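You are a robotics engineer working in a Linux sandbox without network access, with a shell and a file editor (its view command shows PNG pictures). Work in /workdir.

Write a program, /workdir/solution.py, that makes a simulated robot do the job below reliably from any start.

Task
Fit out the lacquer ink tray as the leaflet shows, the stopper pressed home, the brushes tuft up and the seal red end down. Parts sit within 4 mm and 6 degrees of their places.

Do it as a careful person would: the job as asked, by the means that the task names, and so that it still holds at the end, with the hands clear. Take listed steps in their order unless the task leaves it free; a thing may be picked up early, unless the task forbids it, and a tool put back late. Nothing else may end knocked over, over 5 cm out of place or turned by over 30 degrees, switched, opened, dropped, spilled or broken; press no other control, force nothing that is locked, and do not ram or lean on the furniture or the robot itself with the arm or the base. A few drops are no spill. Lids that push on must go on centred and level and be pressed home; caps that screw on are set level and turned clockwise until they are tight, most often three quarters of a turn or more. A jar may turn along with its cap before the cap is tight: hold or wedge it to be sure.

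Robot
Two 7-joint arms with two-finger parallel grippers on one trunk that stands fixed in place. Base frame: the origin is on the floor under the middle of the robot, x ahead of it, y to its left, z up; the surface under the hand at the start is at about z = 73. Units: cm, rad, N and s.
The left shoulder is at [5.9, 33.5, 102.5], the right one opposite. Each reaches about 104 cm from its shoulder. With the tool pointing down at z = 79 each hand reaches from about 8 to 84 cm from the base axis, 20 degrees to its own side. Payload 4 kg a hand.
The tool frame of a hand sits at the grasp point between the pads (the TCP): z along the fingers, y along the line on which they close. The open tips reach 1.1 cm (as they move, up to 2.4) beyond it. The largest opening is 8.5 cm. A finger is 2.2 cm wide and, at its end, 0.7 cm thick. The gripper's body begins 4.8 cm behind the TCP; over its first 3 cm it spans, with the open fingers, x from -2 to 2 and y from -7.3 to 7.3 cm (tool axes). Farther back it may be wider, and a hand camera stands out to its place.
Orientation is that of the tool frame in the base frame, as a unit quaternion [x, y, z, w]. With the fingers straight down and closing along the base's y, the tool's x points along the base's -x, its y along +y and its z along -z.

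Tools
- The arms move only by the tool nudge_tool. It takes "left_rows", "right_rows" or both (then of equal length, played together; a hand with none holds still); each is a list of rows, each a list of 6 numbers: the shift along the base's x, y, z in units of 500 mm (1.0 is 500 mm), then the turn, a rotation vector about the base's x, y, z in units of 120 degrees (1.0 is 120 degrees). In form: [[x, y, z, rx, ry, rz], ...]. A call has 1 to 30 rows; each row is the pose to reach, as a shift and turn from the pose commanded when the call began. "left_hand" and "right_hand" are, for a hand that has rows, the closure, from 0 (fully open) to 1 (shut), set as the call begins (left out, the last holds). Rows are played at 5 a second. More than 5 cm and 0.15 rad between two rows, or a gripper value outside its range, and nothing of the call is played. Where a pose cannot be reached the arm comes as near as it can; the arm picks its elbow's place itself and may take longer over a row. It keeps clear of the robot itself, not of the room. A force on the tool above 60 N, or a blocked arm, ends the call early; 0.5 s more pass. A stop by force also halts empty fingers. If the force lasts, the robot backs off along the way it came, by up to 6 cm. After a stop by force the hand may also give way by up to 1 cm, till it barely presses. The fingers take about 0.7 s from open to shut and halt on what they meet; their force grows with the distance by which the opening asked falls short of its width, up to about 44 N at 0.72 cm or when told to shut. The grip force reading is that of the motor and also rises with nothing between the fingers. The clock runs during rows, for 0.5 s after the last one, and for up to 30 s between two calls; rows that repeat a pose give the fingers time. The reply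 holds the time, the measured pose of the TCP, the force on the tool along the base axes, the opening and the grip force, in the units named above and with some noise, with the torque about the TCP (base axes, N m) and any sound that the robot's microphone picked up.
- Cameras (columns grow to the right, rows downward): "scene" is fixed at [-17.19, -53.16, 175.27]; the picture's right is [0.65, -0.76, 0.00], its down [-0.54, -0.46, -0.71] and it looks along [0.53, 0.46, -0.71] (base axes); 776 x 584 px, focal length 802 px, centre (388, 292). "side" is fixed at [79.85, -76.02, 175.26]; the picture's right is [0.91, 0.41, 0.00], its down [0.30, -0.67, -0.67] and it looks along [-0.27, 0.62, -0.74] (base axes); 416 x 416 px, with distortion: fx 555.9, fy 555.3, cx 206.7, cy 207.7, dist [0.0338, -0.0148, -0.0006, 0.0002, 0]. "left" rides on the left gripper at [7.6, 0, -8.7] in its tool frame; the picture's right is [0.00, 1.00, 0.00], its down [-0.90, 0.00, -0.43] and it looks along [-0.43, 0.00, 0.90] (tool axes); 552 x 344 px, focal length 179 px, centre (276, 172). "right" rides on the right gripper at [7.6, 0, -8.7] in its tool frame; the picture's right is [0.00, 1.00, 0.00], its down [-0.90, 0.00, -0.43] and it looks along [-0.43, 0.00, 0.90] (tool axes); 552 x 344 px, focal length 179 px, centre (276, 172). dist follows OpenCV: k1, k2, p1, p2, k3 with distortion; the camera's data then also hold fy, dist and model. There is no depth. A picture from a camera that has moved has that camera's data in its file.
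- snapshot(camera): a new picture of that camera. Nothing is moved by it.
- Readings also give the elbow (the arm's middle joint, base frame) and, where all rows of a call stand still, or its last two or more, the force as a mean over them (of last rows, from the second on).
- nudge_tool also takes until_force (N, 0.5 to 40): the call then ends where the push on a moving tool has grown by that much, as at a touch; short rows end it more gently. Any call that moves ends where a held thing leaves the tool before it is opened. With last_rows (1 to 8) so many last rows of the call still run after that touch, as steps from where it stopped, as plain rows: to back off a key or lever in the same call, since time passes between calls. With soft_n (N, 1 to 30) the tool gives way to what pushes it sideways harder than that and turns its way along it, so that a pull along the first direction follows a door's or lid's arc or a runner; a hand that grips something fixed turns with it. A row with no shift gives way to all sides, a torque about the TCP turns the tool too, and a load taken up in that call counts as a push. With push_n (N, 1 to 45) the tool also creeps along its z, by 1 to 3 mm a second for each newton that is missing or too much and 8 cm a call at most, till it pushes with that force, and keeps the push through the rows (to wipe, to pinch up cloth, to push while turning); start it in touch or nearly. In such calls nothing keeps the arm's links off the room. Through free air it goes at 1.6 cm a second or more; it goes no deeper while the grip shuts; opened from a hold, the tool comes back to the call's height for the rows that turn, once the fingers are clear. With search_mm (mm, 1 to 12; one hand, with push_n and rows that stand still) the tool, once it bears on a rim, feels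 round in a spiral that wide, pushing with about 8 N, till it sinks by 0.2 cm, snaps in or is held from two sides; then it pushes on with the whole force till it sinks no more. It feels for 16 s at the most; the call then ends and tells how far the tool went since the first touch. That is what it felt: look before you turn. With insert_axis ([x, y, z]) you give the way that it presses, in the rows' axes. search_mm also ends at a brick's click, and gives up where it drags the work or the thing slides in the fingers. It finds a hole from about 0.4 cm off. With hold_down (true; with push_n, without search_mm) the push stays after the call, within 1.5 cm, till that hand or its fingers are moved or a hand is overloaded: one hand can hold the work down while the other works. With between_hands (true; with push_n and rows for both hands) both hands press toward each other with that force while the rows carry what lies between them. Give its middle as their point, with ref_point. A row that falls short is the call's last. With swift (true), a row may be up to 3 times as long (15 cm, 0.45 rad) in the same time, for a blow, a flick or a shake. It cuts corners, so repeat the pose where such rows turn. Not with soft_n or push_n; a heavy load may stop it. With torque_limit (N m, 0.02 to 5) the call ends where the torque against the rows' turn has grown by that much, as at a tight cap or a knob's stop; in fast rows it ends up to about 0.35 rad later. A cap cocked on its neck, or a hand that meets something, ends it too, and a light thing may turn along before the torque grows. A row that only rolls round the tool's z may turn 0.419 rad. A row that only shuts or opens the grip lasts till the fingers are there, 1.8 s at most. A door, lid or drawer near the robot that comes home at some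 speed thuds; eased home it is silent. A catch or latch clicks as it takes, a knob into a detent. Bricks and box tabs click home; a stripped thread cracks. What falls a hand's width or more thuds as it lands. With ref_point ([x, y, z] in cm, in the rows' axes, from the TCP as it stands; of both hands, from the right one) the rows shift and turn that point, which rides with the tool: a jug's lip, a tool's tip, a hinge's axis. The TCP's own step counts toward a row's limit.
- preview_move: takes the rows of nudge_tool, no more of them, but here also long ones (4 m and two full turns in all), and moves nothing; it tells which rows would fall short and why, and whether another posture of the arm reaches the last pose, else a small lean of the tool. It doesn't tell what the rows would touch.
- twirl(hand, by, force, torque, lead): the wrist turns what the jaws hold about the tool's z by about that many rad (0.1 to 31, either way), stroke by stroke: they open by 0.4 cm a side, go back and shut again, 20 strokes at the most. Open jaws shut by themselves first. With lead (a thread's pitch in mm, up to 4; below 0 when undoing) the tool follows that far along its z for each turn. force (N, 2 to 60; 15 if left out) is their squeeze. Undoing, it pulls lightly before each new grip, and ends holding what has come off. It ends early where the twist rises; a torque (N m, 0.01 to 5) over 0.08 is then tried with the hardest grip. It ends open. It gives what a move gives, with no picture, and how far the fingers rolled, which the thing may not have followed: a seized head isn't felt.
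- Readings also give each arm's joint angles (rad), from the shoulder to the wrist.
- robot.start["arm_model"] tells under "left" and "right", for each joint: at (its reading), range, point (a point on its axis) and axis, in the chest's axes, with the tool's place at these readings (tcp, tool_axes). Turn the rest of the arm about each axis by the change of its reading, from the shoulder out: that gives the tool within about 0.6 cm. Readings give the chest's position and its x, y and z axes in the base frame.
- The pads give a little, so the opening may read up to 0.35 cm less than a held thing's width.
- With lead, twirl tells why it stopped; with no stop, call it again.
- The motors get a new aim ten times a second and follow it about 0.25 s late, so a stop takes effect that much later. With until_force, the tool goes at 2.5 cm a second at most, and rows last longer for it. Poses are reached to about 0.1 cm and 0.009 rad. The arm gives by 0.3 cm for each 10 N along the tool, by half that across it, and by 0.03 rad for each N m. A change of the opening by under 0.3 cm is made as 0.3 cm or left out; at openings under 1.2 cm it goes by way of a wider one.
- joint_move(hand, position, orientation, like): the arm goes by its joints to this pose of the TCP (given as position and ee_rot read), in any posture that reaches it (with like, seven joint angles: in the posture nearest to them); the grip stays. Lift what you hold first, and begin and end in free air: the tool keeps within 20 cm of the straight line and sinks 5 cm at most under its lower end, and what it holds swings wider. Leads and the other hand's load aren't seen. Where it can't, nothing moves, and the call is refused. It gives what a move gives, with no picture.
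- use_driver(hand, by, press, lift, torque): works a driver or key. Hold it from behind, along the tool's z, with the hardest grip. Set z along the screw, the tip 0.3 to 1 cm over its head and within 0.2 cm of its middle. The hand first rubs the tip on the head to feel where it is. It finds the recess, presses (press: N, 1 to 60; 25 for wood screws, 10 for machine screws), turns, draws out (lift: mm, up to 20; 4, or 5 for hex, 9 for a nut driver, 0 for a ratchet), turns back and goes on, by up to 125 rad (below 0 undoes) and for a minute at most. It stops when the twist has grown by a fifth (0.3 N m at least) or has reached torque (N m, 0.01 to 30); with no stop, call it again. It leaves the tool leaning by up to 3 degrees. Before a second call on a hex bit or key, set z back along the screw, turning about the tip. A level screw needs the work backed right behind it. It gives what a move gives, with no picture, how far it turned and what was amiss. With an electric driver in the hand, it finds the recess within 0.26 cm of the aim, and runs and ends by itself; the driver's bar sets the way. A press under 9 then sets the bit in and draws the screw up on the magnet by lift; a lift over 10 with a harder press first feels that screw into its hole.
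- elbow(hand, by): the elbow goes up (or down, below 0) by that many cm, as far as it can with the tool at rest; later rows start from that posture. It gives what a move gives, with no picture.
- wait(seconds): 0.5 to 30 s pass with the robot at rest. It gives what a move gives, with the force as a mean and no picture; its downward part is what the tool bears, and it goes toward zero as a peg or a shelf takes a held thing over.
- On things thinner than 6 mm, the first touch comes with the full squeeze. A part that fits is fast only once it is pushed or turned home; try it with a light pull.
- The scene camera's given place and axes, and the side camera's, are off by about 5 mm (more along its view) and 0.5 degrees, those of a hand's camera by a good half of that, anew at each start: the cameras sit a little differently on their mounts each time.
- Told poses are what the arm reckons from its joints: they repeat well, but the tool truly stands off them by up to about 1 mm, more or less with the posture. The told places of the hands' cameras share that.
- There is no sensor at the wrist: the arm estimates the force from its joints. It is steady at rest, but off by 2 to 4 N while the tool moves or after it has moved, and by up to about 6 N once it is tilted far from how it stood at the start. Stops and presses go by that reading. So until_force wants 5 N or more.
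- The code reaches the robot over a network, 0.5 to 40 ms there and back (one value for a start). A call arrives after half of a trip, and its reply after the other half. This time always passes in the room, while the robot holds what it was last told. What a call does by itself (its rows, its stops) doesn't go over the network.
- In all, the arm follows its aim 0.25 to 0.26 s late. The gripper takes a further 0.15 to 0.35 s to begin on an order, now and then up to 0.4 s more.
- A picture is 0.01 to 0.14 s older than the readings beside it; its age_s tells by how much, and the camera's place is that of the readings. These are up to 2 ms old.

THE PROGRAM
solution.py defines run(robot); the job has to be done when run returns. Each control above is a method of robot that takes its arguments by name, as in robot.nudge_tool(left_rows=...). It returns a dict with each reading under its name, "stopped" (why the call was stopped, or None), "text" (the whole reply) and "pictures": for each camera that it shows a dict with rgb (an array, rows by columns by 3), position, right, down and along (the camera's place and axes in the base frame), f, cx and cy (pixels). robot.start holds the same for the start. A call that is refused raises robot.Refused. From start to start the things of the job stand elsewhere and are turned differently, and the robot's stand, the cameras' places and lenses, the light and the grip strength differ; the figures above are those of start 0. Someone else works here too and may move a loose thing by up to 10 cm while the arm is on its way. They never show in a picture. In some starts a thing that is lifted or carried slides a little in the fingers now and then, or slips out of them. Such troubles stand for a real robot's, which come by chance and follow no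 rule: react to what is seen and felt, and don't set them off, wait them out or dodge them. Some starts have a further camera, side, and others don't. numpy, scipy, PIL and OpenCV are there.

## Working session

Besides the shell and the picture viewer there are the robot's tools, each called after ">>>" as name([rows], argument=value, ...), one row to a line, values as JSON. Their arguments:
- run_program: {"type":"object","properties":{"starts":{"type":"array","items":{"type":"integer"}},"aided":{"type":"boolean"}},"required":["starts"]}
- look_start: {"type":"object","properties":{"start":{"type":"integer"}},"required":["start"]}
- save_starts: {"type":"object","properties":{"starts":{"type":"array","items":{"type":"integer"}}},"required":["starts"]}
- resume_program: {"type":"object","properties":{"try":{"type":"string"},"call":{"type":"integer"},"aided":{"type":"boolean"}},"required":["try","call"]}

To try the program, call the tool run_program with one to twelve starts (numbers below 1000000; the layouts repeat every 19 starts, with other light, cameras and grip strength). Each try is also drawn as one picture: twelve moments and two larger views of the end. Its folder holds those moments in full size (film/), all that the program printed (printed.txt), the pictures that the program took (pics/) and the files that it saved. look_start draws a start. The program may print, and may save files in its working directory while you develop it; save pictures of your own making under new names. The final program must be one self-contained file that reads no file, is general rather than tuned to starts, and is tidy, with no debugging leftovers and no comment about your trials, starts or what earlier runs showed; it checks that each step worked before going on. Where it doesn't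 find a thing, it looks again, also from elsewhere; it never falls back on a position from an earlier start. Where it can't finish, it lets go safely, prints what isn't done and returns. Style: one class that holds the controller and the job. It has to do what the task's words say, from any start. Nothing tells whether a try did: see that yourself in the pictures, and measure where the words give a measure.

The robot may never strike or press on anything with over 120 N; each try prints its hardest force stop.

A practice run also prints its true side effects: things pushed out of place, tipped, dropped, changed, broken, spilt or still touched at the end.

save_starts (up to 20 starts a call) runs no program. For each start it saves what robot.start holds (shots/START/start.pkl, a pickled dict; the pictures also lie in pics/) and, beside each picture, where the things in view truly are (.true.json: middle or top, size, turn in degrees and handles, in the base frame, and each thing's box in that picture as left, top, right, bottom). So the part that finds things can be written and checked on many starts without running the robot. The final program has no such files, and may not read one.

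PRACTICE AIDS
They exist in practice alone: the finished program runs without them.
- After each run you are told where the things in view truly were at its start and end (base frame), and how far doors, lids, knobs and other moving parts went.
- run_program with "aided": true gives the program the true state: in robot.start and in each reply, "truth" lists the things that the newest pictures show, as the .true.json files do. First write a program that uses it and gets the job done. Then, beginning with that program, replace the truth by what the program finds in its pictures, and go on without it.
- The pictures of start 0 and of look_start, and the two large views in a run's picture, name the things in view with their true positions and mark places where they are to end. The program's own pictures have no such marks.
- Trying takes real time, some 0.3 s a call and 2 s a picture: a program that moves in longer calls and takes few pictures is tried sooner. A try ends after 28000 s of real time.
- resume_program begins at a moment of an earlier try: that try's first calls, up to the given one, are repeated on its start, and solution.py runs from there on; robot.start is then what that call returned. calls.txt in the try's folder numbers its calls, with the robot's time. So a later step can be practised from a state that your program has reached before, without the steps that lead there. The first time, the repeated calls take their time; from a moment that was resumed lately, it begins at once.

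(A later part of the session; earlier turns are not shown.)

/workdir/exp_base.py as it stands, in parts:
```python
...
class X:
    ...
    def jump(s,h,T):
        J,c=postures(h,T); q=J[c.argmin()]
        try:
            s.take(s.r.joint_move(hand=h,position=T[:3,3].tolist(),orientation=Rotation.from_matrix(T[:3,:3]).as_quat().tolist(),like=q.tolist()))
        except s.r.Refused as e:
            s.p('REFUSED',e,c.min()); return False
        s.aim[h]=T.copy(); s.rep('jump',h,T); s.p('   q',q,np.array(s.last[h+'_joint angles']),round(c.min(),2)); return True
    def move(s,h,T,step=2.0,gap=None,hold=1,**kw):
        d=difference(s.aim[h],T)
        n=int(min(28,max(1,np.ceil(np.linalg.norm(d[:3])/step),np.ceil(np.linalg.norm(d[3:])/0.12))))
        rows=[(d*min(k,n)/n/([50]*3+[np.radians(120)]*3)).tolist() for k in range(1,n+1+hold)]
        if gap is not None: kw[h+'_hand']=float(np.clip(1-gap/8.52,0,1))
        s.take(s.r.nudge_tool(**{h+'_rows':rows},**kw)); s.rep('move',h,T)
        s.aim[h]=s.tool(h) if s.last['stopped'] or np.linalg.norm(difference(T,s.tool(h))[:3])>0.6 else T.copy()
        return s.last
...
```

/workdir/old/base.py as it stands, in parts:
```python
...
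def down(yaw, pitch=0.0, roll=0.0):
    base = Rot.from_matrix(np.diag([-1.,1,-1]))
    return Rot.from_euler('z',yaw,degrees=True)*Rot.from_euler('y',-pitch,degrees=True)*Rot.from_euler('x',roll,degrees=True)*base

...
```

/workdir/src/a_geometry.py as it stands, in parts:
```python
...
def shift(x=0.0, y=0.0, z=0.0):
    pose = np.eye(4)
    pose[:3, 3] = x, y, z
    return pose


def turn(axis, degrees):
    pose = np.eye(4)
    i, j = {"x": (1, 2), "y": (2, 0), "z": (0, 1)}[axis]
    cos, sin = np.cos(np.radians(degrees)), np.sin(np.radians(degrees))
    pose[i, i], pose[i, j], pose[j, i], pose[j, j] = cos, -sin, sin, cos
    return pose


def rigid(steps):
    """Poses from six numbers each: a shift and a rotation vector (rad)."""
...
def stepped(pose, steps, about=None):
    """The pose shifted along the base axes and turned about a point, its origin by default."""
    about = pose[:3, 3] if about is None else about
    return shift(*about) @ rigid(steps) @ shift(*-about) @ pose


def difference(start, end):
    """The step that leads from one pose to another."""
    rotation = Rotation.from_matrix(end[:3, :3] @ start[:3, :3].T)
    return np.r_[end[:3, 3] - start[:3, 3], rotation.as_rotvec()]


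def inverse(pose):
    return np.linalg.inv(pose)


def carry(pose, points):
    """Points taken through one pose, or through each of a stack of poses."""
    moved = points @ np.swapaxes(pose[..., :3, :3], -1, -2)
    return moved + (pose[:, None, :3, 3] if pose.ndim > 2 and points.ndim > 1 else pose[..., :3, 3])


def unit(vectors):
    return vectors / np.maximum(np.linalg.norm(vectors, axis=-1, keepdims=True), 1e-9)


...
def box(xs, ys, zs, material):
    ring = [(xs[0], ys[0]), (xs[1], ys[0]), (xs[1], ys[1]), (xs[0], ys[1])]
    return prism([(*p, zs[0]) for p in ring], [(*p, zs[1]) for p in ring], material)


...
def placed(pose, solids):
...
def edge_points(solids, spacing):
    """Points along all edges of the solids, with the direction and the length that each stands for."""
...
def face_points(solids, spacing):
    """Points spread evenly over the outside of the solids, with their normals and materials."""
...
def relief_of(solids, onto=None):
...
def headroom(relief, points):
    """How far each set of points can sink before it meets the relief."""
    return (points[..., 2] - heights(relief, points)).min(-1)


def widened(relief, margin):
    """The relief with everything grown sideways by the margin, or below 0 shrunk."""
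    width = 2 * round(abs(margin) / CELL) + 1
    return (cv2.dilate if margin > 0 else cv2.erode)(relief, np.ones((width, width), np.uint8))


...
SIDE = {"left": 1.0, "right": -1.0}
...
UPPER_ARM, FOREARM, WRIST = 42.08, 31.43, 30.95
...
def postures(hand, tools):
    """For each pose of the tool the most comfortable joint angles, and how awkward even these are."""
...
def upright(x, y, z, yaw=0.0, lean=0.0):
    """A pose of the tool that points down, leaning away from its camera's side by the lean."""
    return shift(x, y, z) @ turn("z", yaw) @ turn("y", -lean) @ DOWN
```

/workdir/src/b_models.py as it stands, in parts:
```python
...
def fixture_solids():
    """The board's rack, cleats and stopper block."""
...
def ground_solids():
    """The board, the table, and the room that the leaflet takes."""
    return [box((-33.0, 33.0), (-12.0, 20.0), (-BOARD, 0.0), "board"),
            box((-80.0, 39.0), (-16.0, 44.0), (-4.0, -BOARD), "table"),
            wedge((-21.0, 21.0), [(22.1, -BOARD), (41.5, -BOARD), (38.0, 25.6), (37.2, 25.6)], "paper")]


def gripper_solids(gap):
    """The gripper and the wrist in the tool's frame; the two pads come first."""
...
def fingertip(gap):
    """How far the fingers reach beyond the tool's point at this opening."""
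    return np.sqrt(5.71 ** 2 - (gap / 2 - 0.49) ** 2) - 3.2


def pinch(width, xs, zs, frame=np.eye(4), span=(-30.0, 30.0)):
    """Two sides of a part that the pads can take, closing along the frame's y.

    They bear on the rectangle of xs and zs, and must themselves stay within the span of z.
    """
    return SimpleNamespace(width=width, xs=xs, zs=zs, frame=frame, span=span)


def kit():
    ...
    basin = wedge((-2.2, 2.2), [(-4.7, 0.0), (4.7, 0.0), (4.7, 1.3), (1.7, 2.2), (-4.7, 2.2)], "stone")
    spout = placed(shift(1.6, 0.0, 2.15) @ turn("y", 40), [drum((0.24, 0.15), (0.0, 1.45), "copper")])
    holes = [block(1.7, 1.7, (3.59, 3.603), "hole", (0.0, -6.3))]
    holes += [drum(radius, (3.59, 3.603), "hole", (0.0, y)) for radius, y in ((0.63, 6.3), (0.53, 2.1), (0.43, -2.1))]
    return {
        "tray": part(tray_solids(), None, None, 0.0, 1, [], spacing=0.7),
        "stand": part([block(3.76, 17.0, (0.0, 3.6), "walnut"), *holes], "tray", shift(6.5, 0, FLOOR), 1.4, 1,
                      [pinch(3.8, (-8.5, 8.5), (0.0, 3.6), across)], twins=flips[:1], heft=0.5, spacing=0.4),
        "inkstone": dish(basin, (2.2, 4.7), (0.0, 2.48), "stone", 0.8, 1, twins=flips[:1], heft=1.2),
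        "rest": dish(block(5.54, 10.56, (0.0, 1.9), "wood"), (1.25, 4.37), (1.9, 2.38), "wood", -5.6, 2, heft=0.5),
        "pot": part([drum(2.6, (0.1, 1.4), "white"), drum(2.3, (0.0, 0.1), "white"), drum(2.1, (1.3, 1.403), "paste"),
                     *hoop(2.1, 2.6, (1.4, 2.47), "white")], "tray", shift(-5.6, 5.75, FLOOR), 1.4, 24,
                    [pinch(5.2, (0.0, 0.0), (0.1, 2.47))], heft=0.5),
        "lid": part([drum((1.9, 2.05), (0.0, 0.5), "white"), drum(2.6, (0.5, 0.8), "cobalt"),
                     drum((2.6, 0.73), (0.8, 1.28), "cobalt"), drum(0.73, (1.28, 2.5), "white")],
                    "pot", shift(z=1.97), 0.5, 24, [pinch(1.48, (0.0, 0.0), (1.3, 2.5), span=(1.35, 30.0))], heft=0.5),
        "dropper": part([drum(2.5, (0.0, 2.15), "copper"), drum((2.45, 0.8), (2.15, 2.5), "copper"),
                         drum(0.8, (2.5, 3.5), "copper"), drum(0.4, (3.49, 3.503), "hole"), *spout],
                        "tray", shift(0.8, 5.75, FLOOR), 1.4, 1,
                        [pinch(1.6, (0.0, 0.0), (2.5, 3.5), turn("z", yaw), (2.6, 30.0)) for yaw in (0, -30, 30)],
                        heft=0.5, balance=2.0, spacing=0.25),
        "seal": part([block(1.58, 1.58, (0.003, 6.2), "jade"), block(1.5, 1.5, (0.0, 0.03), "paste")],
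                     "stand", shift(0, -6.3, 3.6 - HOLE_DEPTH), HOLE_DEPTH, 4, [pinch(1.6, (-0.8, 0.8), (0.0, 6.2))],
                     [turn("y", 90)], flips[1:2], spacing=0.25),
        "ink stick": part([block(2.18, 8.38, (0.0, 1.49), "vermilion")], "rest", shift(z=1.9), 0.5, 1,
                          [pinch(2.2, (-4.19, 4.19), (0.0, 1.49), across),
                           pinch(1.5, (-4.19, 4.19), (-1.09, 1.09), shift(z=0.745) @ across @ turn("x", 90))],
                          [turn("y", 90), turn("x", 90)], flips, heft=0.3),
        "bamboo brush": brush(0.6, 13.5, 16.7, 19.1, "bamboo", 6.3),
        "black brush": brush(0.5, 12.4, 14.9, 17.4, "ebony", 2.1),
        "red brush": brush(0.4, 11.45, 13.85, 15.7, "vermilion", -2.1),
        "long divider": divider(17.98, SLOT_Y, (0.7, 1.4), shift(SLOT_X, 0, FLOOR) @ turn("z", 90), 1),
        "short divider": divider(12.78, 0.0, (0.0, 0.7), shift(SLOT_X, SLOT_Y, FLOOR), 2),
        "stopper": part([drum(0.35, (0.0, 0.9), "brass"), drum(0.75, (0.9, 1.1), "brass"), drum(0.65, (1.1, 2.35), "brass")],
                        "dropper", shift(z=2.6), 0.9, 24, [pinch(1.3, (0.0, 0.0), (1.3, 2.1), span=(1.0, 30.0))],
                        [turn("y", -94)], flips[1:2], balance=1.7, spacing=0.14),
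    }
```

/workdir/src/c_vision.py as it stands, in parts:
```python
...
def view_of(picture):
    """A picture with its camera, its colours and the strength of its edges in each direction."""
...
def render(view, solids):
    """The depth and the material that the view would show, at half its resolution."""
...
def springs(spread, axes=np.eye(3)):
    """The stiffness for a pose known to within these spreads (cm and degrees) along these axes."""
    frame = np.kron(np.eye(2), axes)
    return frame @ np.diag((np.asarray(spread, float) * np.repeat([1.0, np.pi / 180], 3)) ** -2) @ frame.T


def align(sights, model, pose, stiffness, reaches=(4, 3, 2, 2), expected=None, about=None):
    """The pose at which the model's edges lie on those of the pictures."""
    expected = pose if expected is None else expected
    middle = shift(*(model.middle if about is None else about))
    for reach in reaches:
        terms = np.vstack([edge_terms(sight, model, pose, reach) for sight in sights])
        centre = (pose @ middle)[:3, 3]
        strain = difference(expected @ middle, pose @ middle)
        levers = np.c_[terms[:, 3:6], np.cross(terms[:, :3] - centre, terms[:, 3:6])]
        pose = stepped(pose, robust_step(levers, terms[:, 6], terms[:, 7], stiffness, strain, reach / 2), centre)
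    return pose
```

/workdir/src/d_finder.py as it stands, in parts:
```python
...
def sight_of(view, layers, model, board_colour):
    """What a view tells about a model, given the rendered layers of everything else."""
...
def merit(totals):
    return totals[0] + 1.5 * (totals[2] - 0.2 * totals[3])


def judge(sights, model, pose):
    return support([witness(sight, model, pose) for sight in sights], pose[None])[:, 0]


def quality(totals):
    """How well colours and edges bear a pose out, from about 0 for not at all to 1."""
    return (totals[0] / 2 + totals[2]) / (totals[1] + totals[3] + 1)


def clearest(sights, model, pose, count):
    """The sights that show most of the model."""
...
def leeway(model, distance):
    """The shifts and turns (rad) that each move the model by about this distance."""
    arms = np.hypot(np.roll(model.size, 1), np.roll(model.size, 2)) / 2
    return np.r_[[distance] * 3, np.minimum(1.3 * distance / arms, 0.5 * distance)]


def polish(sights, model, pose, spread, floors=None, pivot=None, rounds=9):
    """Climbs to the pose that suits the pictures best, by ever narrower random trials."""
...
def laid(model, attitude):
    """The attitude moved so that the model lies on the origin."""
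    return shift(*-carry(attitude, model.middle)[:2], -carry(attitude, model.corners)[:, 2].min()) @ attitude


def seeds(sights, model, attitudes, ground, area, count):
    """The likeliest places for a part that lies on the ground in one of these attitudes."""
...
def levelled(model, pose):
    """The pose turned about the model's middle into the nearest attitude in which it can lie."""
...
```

```bash
cd /workdir && cat > src/e_planner.py <<'E'


# ----------------------------------------------------------------------------------- planning

MAX_LEAN, FULL_GAP = 65.0, 8.52
ROW_UNITS = np.repeat([50.0, np.radians(120)], 3)


@functools.lru_cache(maxsize=None)
def gripper_points(gap):
    """Points on the pads' ends, on the whole fingers, and on the body of the gripper."""
    solids = gripper_solids(gap)
    pads = np.vstack([solid.corners for solid in solids[:2]])
    fingers = [solid.corners for solid in solids[:8]] + [edge_points([solid], 0.5).points for solid in solids[:6]]
    fingers += [edge_points([solid], 0.9).points for solid in solids[6:8]]
    body = [solid.corners for solid in solids[8:]] + [face_points(solids[6:], 1.3).points]
    body = np.vstack(body)
    return np.float32(pads[pads[:, 2] > 0]), np.float32(np.vstack(fingers)), np.float32(body[body[:, 2] < -4.7])


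def grasps_of(part, pinch):
    """Poses of the tool in the part's frame, by direction and by place, and how insecure each hold is."""
    low, high = np.array([(pinch.xs[k], 0.0, pinch.zs[k]) for k in (0, 1)])
    xs, zs = (np.linspace(a - 1.05, b + 1.05, 2 * round((b - a + 2.1) / 0.3) + 1) if b - a < 4
              else np.linspace(a, b, 17) for a, b in (pinch.xs, pinch.zs))
    places = np.array([(x, 0.0, z) for x in xs for z in zs])
    flips = (0, 180) if len(part.symmetries) % 2 else (0,)
    turns = np.array([turn("y", pitch) @ turn("z", flip) for pitch in range(0, 360, 15) for flip in flips])
    tools = rigid(np.c_[places, 0 * places]) @ turns[:, None] @ shift(z=1.1 - fingertip(pinch.width))
    contacts = np.clip(places, low, high)
    x, _, z = np.moveaxis((contacts - places) @ turns[:, :3, :3], -1, 0)
    bite = np.min([1.1 - abs(x), 1.1 - z, (1.8 - abs(x) - z) / np.sqrt(2)], 0)
    cost = 0.6 / np.maximum(bite, 0.1) ** 2 + part.heft * np.linalg.norm(carry(pinch.frame, contacts) - part.balance, axis=1)
    pad = tools[..., 2, :] @ np.c_[gripper_solids(pinch.width)[0].corners, np.ones(12)].T
    cost[(bite < 0.35) | (pad.min(-1) < pinch.span[0]) | (pad.max(-1) > pinch.span[1])] = np.inf
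    return pinch.frame @ tools, cost


def site_of(relief, solids):
    """The reliefs, with their margins, that the gripper must clear where these solids lie."""
    whole = relief_of(solids, relief)
    return SimpleNamespace(shut=widened(relief, 0.1), open=widened(whole, 0.1), body=widened(whole, 0.7),
                           near=widened(relief, 0.5), far=widened(relief, 1.5))


def fit_at(site, tools, width, allowance):
    """For each pose of the tool at a site: how cramped it is, the best opening, and how far it must stay up."""
    tools, options = np.float32(tools), []
    shut = carry(tools, gripper_points(width)[1])
    for slack, cost in ((1.6, 0.0), (0.7, 0.6)):
        gap = float(np.clip(width + slack, 1.4, FULL_GAP))
        fingers, body = (carry(tools, points) for points in gripper_points(gap)[1:])
        drop = np.max([0.12 - headroom(site.shut, shut), 0.12 - headroom(site.open, fingers),
                       0.6 - headroom(site.body, body), np.zeros(len(tools))], 0)
        cost += (0.8 * (headroom(site.near, fingers) + drop < 0) + 0.8 * (headroom(site.far, body) + drop < 1.2)
                 + 0.5 * (drop > 0) + 2.5 * drop)
        options.append([np.where(drop > allowance, np.inf, cost), np.full(len(tools), gap), drop])
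    return np.where(options[0][0] <= options[1][0], *options)


def cheapest(own, ends, examine, limit):
    """The row of least cost and its best column at each end, or None if it costs more than the limit.

    The tables of the ends hold lower bounds; examine(end, rows, columns) gives what is still to be added.
    """
    checked = [np.zeros(table.shape, bool) for table in ends]
    for batch in itertools.count(20, 10):
        totals = own + sum(table.min(1) for table in ends)
        rows = np.argsort(totals)[:batch]
        rows = rows[totals[rows] < limit]
        if not len(rows):
            return None
        columns = [table[rows].argmin(1) for table in ends]
        fresh = [~marks[rows, picks] for marks, picks in zip(checked, columns)]
        if not any(flags[0] for flags in fresh):
            return totals[rows[0]], rows[0], [picks[0] for picks in columns]
        for end, flags in enumerate(fresh):
            if flags.any():
                index = rows[flags], columns[end][flags]
                ends[end][index] += examine(end, *index)
                checked[end][index] = True


def straight(start, end):
    """Closely spaced poses from one to another."""
    return stepped(start, np.linspace(0, 1, 400)[:, None] * difference(start, end))


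def sweeps(start, end):
    """The ways from one pose to another: turning either way round, as it leans or upright in between."""
    shares = np.linspace(0, 1, 400)[:, None]
    relative = Rotation.from_matrix(end[:3, :3] @ start[:3, :3].T)
    yaw = 2 * np.arctan2(*relative.as_quat(canonical=True)[2:])
    swing = (Rotation.from_rotvec([0, 0, -yaw]) * relative).as_rotvec()
    for total in (yaw, yaw - np.copysign(2 * np.pi, yaw)):
        turns = Rotation.from_rotvec(shares * (0, 0, total)) * Rotation.from_rotvec(shares * swing)
        axes = turns.apply(start[:3, 2])
        righting = unit(np.cross(axes, (0, 0, -1))) * np.arccos(np.clip(-axes[:, 2:], -1, 1))
        for share in (0.0, 1.0):
            amount = share * np.clip(4 * np.minimum(shares, 1 - shares), 0, 1)
            steps = np.c_[shares * (end - start)[:3, 3], (Rotation.from_rotvec(amount * righting) * turns).as_rotvec()]
            yield stepped(start, steps), share


def paced(poses, pace):
    """Rows along closely spaced poses, at most the pace apart, and closer at both ends."""
    turns = Rotation.from_matrix(poses[:, :3, :3])
    lengths = np.maximum(np.linalg.norm(np.diff(poses[:, :3, 3], axis=0), axis=1) / pace,
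                         (turns[1:] * turns[:-1].inv()).magnitude() / 0.12).cumsum()
    middles = np.arange(int(lengths[-1] + 3) if lengths[-1] > 0.5 else 1) + 0.5
    marks = np.minimum(np.minimum(middles, middles[::-1]) / 2, 1).cumsum()
    return list(poses[1:][np.searchsorted(lengths, lengths[-1] * marks[:-1] / marks[-1])]) + [poses[-1]]
E
cat > src/f_job.py <<'E'


# ------------------------------------------------------------------------------------- the job

STEPS = ["short divider", "long divider", "inkstone", "rest", "pot", "dropper", "lid", "stopper", "ink stick",
         "stand", "bamboo brush", "black brush", "red brush", "seal"]
PRESSES = {"lid": 25.0, "stopper": 45.0}
SEEN = 0.35


class InkTrayJob:
    """Drives the robot, keeps track of where everything is, and works through the leaflet.

    A step that goes wrong raises RuntimeError; the hand then lets go safely and the step begins anew.
    """

    def __init__(self, robot):
        self.robot, self.reading = robot, robot.start
        self.parts = kit()
        self.cameras = {hand: inverse(self.tool(hand)) @ view_of(robot.start["pictures"][hand]).pose for hand in SIDE}
        self.board_colours = {hand: np.array(BOARD_COLOUR) for hand in SIDE}
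        self.views, self.survey_views, self.count = [], [], 0
        self.poses, self.since, self.done = {}, {}, []
        self.board, self.fixed = None, [box((-50.0, 150.0), (-100.0, 100.0), (0.0, TABLE_HEIGHT + BOARD), "board")]
        self.ground = self.base = relief_of(self.fixed)
        self.hand, self.held, self.hold, self.grasp = "left", None, None, None

    # ---- moving

    def tool(self, hand=None):
        hand = hand or self.hand
        pose = shift(*self.reading[f"{hand}_position"])
        pose[:3, :3] = Rotation.from_quat(self.reading[f"{hand}_ee_rot"]).as_matrix()
        return pose

    def gap(self):
        return self.reading[f"{self.hand}_finger_gap"]

    def command(self, control, **arguments):
        """Calls a control of the robot and makes sure that a held part is still there."""
        try:
            self.reading = getattr(self.robot, control)(**arguments)
        except self.robot.Refused as refusal:
            raise RuntimeError(f"the robot refused a move: {refusal}") from refusal
        if self.held:
            self.poses[self.held] = self.tool() @ self.hold
            if self.gap() < self.grasp.width - 0.35 or "left the tool" in (self.reading["stopped"] or ""):
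                self.since[self.held], self.held = self.count, None
                raise RuntimeError("it slipped from the fingers")

    def play(self, poses, gap=None, **options):
        """Takes the working hand through these poses. Returns whether something stopped it."""
        if gap is not None:
            options[f"{self.hand}_hand"] = float(np.clip(1 - gap / FULL_GAP, 0, 1))
        origin = self.tool()
        while len(poses):
            steps = np.array([difference(origin, pose) for pose in poses[:30]])
            count = int(np.cumprod(np.linalg.norm(steps[:, 3:], axis=1) < 2.8).sum())
            self.command("nudge_tool", **{f"{self.hand}_rows": (steps[:count] / ROW_UNITS).tolist()}, **options)
            if self.reading["stopped"]:
                return True
            origin, poses = poses[count - 1], poses[count:]
        return False

    def glide(self, goal, pace=1.5, **options):
        """Moves the tool straight to a pose. Returns whether something stopped it."""
        return self.play(paced(straight(self.tool(), goal), pace), **options)

    def trim(self, goal):
        """Moves the tool to a nearby pose as exactly as the arm can."""
        for _ in range(4):
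            if (abs(difference(self.tool(), goal)) < (0.02, 0.02, 0.06, 0.005, 0.005, 0.003)).all():
                break
            self.glide(goal)

    def grip(self, gap):
        self.play([self.tool()] * 2, gap)

    def travel(self, goal, gap=None):
        """Brings the tool to a pose: straight up, across above all things, and straight down."""
        start, joints = self.tool(), np.array(self.reading[f"{self.hand}_joint angles"])
        routes = []
        for poses, righted in sweeps(start, goal):
            poses[:, 2, 3] = self.safe_height(poses[np.r_[0:400:8, -1]], max(self.gap(), gap or 0))
            angles, cost = postures(self.hand, poses[np.r_[0:400:14, -1]])
            smooth = abs(np.diff(angles, axis=0)).max() < 0.9 and abs(angles[0, 6] - joints[6]) < 2.0
            routes.append((cost.max() + righted * (3.0 if self.held else 0.3) if smooth else np.inf, poses))
        cost, poses = min(routes, key=lambda route: route[0])
        pace = 3.5 if self.held else 4.5
        if start[2, 3] < poses[0, 2, 3] - 0.3:
            self.glide(poses[0], pace)
        if cost < np.inf:
            rows = paced(poses, pace)
            if goal[2, 3] < poses[-1, 2, 3] - 0.3:
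                rows += [poses[-1], *paced(straight(poses[-1], goal), 2.5)]
            if self.play(rows[:-1] + [goal], gap):
                self.glide(shift(z=3.0) @ self.tool())
        if not self.reached(goal):
            self.swing_to(goal, gap)

    def swing_to(self, goal, gap):
        """Goes to a pose by the arm's joints, high above all things, where rows do not lead there."""
        height = 104.0 if self.held else 102.0
        self.glide(shift(z=max(height - self.tool()[2, 3], 0.0)) @ self.tool(), 3.5)
        above = shift(z=max(height - goal[2, 3], 0.0)) @ goal
        self.command("joint_move", hand=self.hand, position=above[:3, 3].tolist(), like=postures(self.hand, goal)[0].tolist(),
                     orientation=Rotation.from_matrix(goal[:3, :3]).as_quat().tolist())
        if self.glide(goal, 2.5, gap=gap) or not self.reached(goal):
            raise RuntimeError("the arm does not get there")

    def reached(self, goal):
        return (abs(difference(self.tool(), goal)) < np.repeat([0.5, 0.04], 3)).all()

    def safe_height(self, poses, gap):
        """The height at which the tool and its load can pass through these poses."""
        points = np.vstack(gripper_points(round(gap, 1))[1:])
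        if self.held:
            points = np.vstack([points, carry(self.hold, self.parts[self.held].edges.points[::3])])
        needed = poses[:, 2, 3] - headroom(widened(self.relief(), 1.2), carry(poses, points)) + 1.2
        return max(needed.max(), poses[0, 2, 3], poses[-1, 2, 3])

    def use(self, hand):
        """Makes this hand the working one, with the other out of its way."""
        if hand != self.hand:
            self.park()
            self.hand = hand

    def park(self):
        side = SIDE[self.hand]
        goals = np.array([upright(38.0, 45.0 * side, 102.0, yaw) for yaw in range(0, 360, 30)])
        self.travel(goals[self.discomfort(self.hand, goals).argmin()])

    def discomfort(self, hand, tools):
        """How awkward each pose of the tool is for this arm, coming from where it stands."""
        lean = np.degrees(np.arccos(np.clip(-tools[..., 2, 2], -1, 1)))
        wrists = tools[..., :3, 3] - WRIST * tools[..., :3, 2]
        usable = ((lean < MAX_LEAN) & (np.minimum(tools[..., 1, 3] * SIDE[hand], wrists[..., 1] * SIDE[hand]) > -22)
                  & (np.hypot(wrists[..., 0], wrists[..., 1]) > 26))
        result = np.full(lean.shape, np.inf)
        if usable.any():
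            angles, cost = postures(hand, tools[usable])
            travel = 0.1 * abs(angles[:, 6] - self.reading[f"{hand}_joint angles"][6]) + 0.4 * (hand != self.hand)
            result[usable] = cost + travel + 0.5 * (lean[usable] / 45) ** 2
        return result

    # ---- knowing what is where

    def look(self):
        """Takes a picture with the working hand's camera."""
        reply = self.robot.snapshot(camera=self.hand)
        view = view_of(reply["pictures"][self.hand])
        self.reading = reply
        view.hand, view.gap, view.tool, view.number = self.hand, self.gap(), self.tool(), self.count
        view.pose = view.tool @ self.cameras[self.hand]
        self.count += 1
        if not self.held:
            self.views = self.views[-9:] + [view]
        return view

    def lay_board(self, pose):
        """Notes the board's pose, and the heights of all that is fixed."""
        self.board, self.fixed = pose, placed(pose, ground_solids() + fixture_solids())
        self.ground = relief_of(self.fixed + placed(pose, [CLUTTER]))
        self.base = relief_of(placed(pose, ground_solids() + [RACK_BASE]))

    def put(self, name, pose):
        """Notes a thing's pose; what is seated in it goes along."""
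        for other in self.done:
            if self.parts[other].host == name:
                self.put(other, pose @ inverse(self.poses[name]) @ self.poses[other])
        self.poses[name] = pose

    def relief(self, without=None):
        return relief_of([solid for name, pose in self.poses.items() if name not in (without, self.held)
                          for solid in placed(pose, self.parts[name].solids)], self.ground)

    def floors(self, name):
        """The lowest and the highest surface on which the thing might lie."""
        if name == "tray":
            return self.base, self.base
        low = relief_of(placed(self.poses["tray"], self.parts["tray"].solids[:1]), self.base)
        return widened(low, -0.3), widened(np.where(self.ground > 0, self.relief(without=name), low), 0.2)

    def sights(self, name, views):
        """What these views tell about one thing, with all others drawn where they are known to be."""
        sights = []
        for view in views:
            scene = {"gripper": (view.tool, gripper_solids(view.gap)[:9]), len(self.fixed): (np.eye(4), self.fixed)}
            scene.update({other: (pose, self.parts[other].solids) for other, pose in self.poses.items()
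                          if other != name and self.since[other] <= view.number})
            for key, (pose, solids) in scene.items():
                relative = inverse(view.pose) @ pose
                if key not in view.layers or not np.allclose(view.layers[key][0], relative, atol=(0.003, 0.003, 0.003, 0.08)):
                    view.layers[key] = relative, render(view, placed(pose, solids))
            sights.append(sight_of(view, [view.layers[key][1] for key in scene], self.parts[name],
                                   self.board_colours[view.hand]))
        return sights

    def recent(self, name):
        """The views taken since the thing last moved, the newest last."""
        views = {view.number: view for view in self.survey_views + self.views}
        return [views[number] for number in sorted(views) if number >= self.since.get(name, 0)]

    def find(self, name, views, area):
        """Searches an area in these views for a thing. Returns its likeliest pose and how well that fits."""
        part, sights, floors = self.parts[name], self.sights(name, views), self.floors(name)
        trials = []
        for attitude in part.attitudes:
            spin = len(part.symmetries) > 4 and attitude[2, 2] > 0.9
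            yaws = [0] if spin else np.arange(0, 360, 6 if part.size[:2].max() > 12 or attitude[2, 2] < 0.1 else 12)
            yaws = np.arange(-132, -45, 6) if name == "tray" else yaws
            trials += seeds(sights, part, [turn("z", yaw) @ laid(part, attitude) for yaw in yaws], floors[0], area,
                            3 if trials else 6)
        for count, rounds, keep in ((2, 3, 3), (3, 6, 1)):
            trials = [polish(clearest(sights, part, pose, count), part, pose, leeway(part, 2 / rounds), floors, rounds=rounds)
                      for pose in trials]
            trials = sorted(trials, key=lambda pose: -merit(judge(clearest(sights, part, pose, 4), part, pose)))[:keep]
        return self.settle(name, clearest(sights, part, trials[0], 5), trials[0], floors)

    def settle(self, name, sights, pose, floors):
        """Fits a roughly known pose exactly, level on its support unless the pictures speak against that."""
        part = self.parts[name]
        free = align(sights, part, pose, springs([0.2] * 3 + [3] * 3), (3, 2, 2))
        level = levelled(part, free)
        gaps = [headroom(floor, carry(level, part.edges.points)) for floor in floors]
        level = align(sights, part, shift(z=-min(gaps, key=abs)) @ level, springs([0.3, 0.3, 0.03, 0.1, 0.1, 4]), (3, 2, 2))
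        totals = [judge(sights, part, each) for each in (free, level)]
        choice = int(merit(totals[1]) > merit(totals[0]) - 0.04 * totals[0][1:4:2].sum())
        return (free, level)[choice], quality(totals[choice])
E
echo ok
```

```text
ok
```

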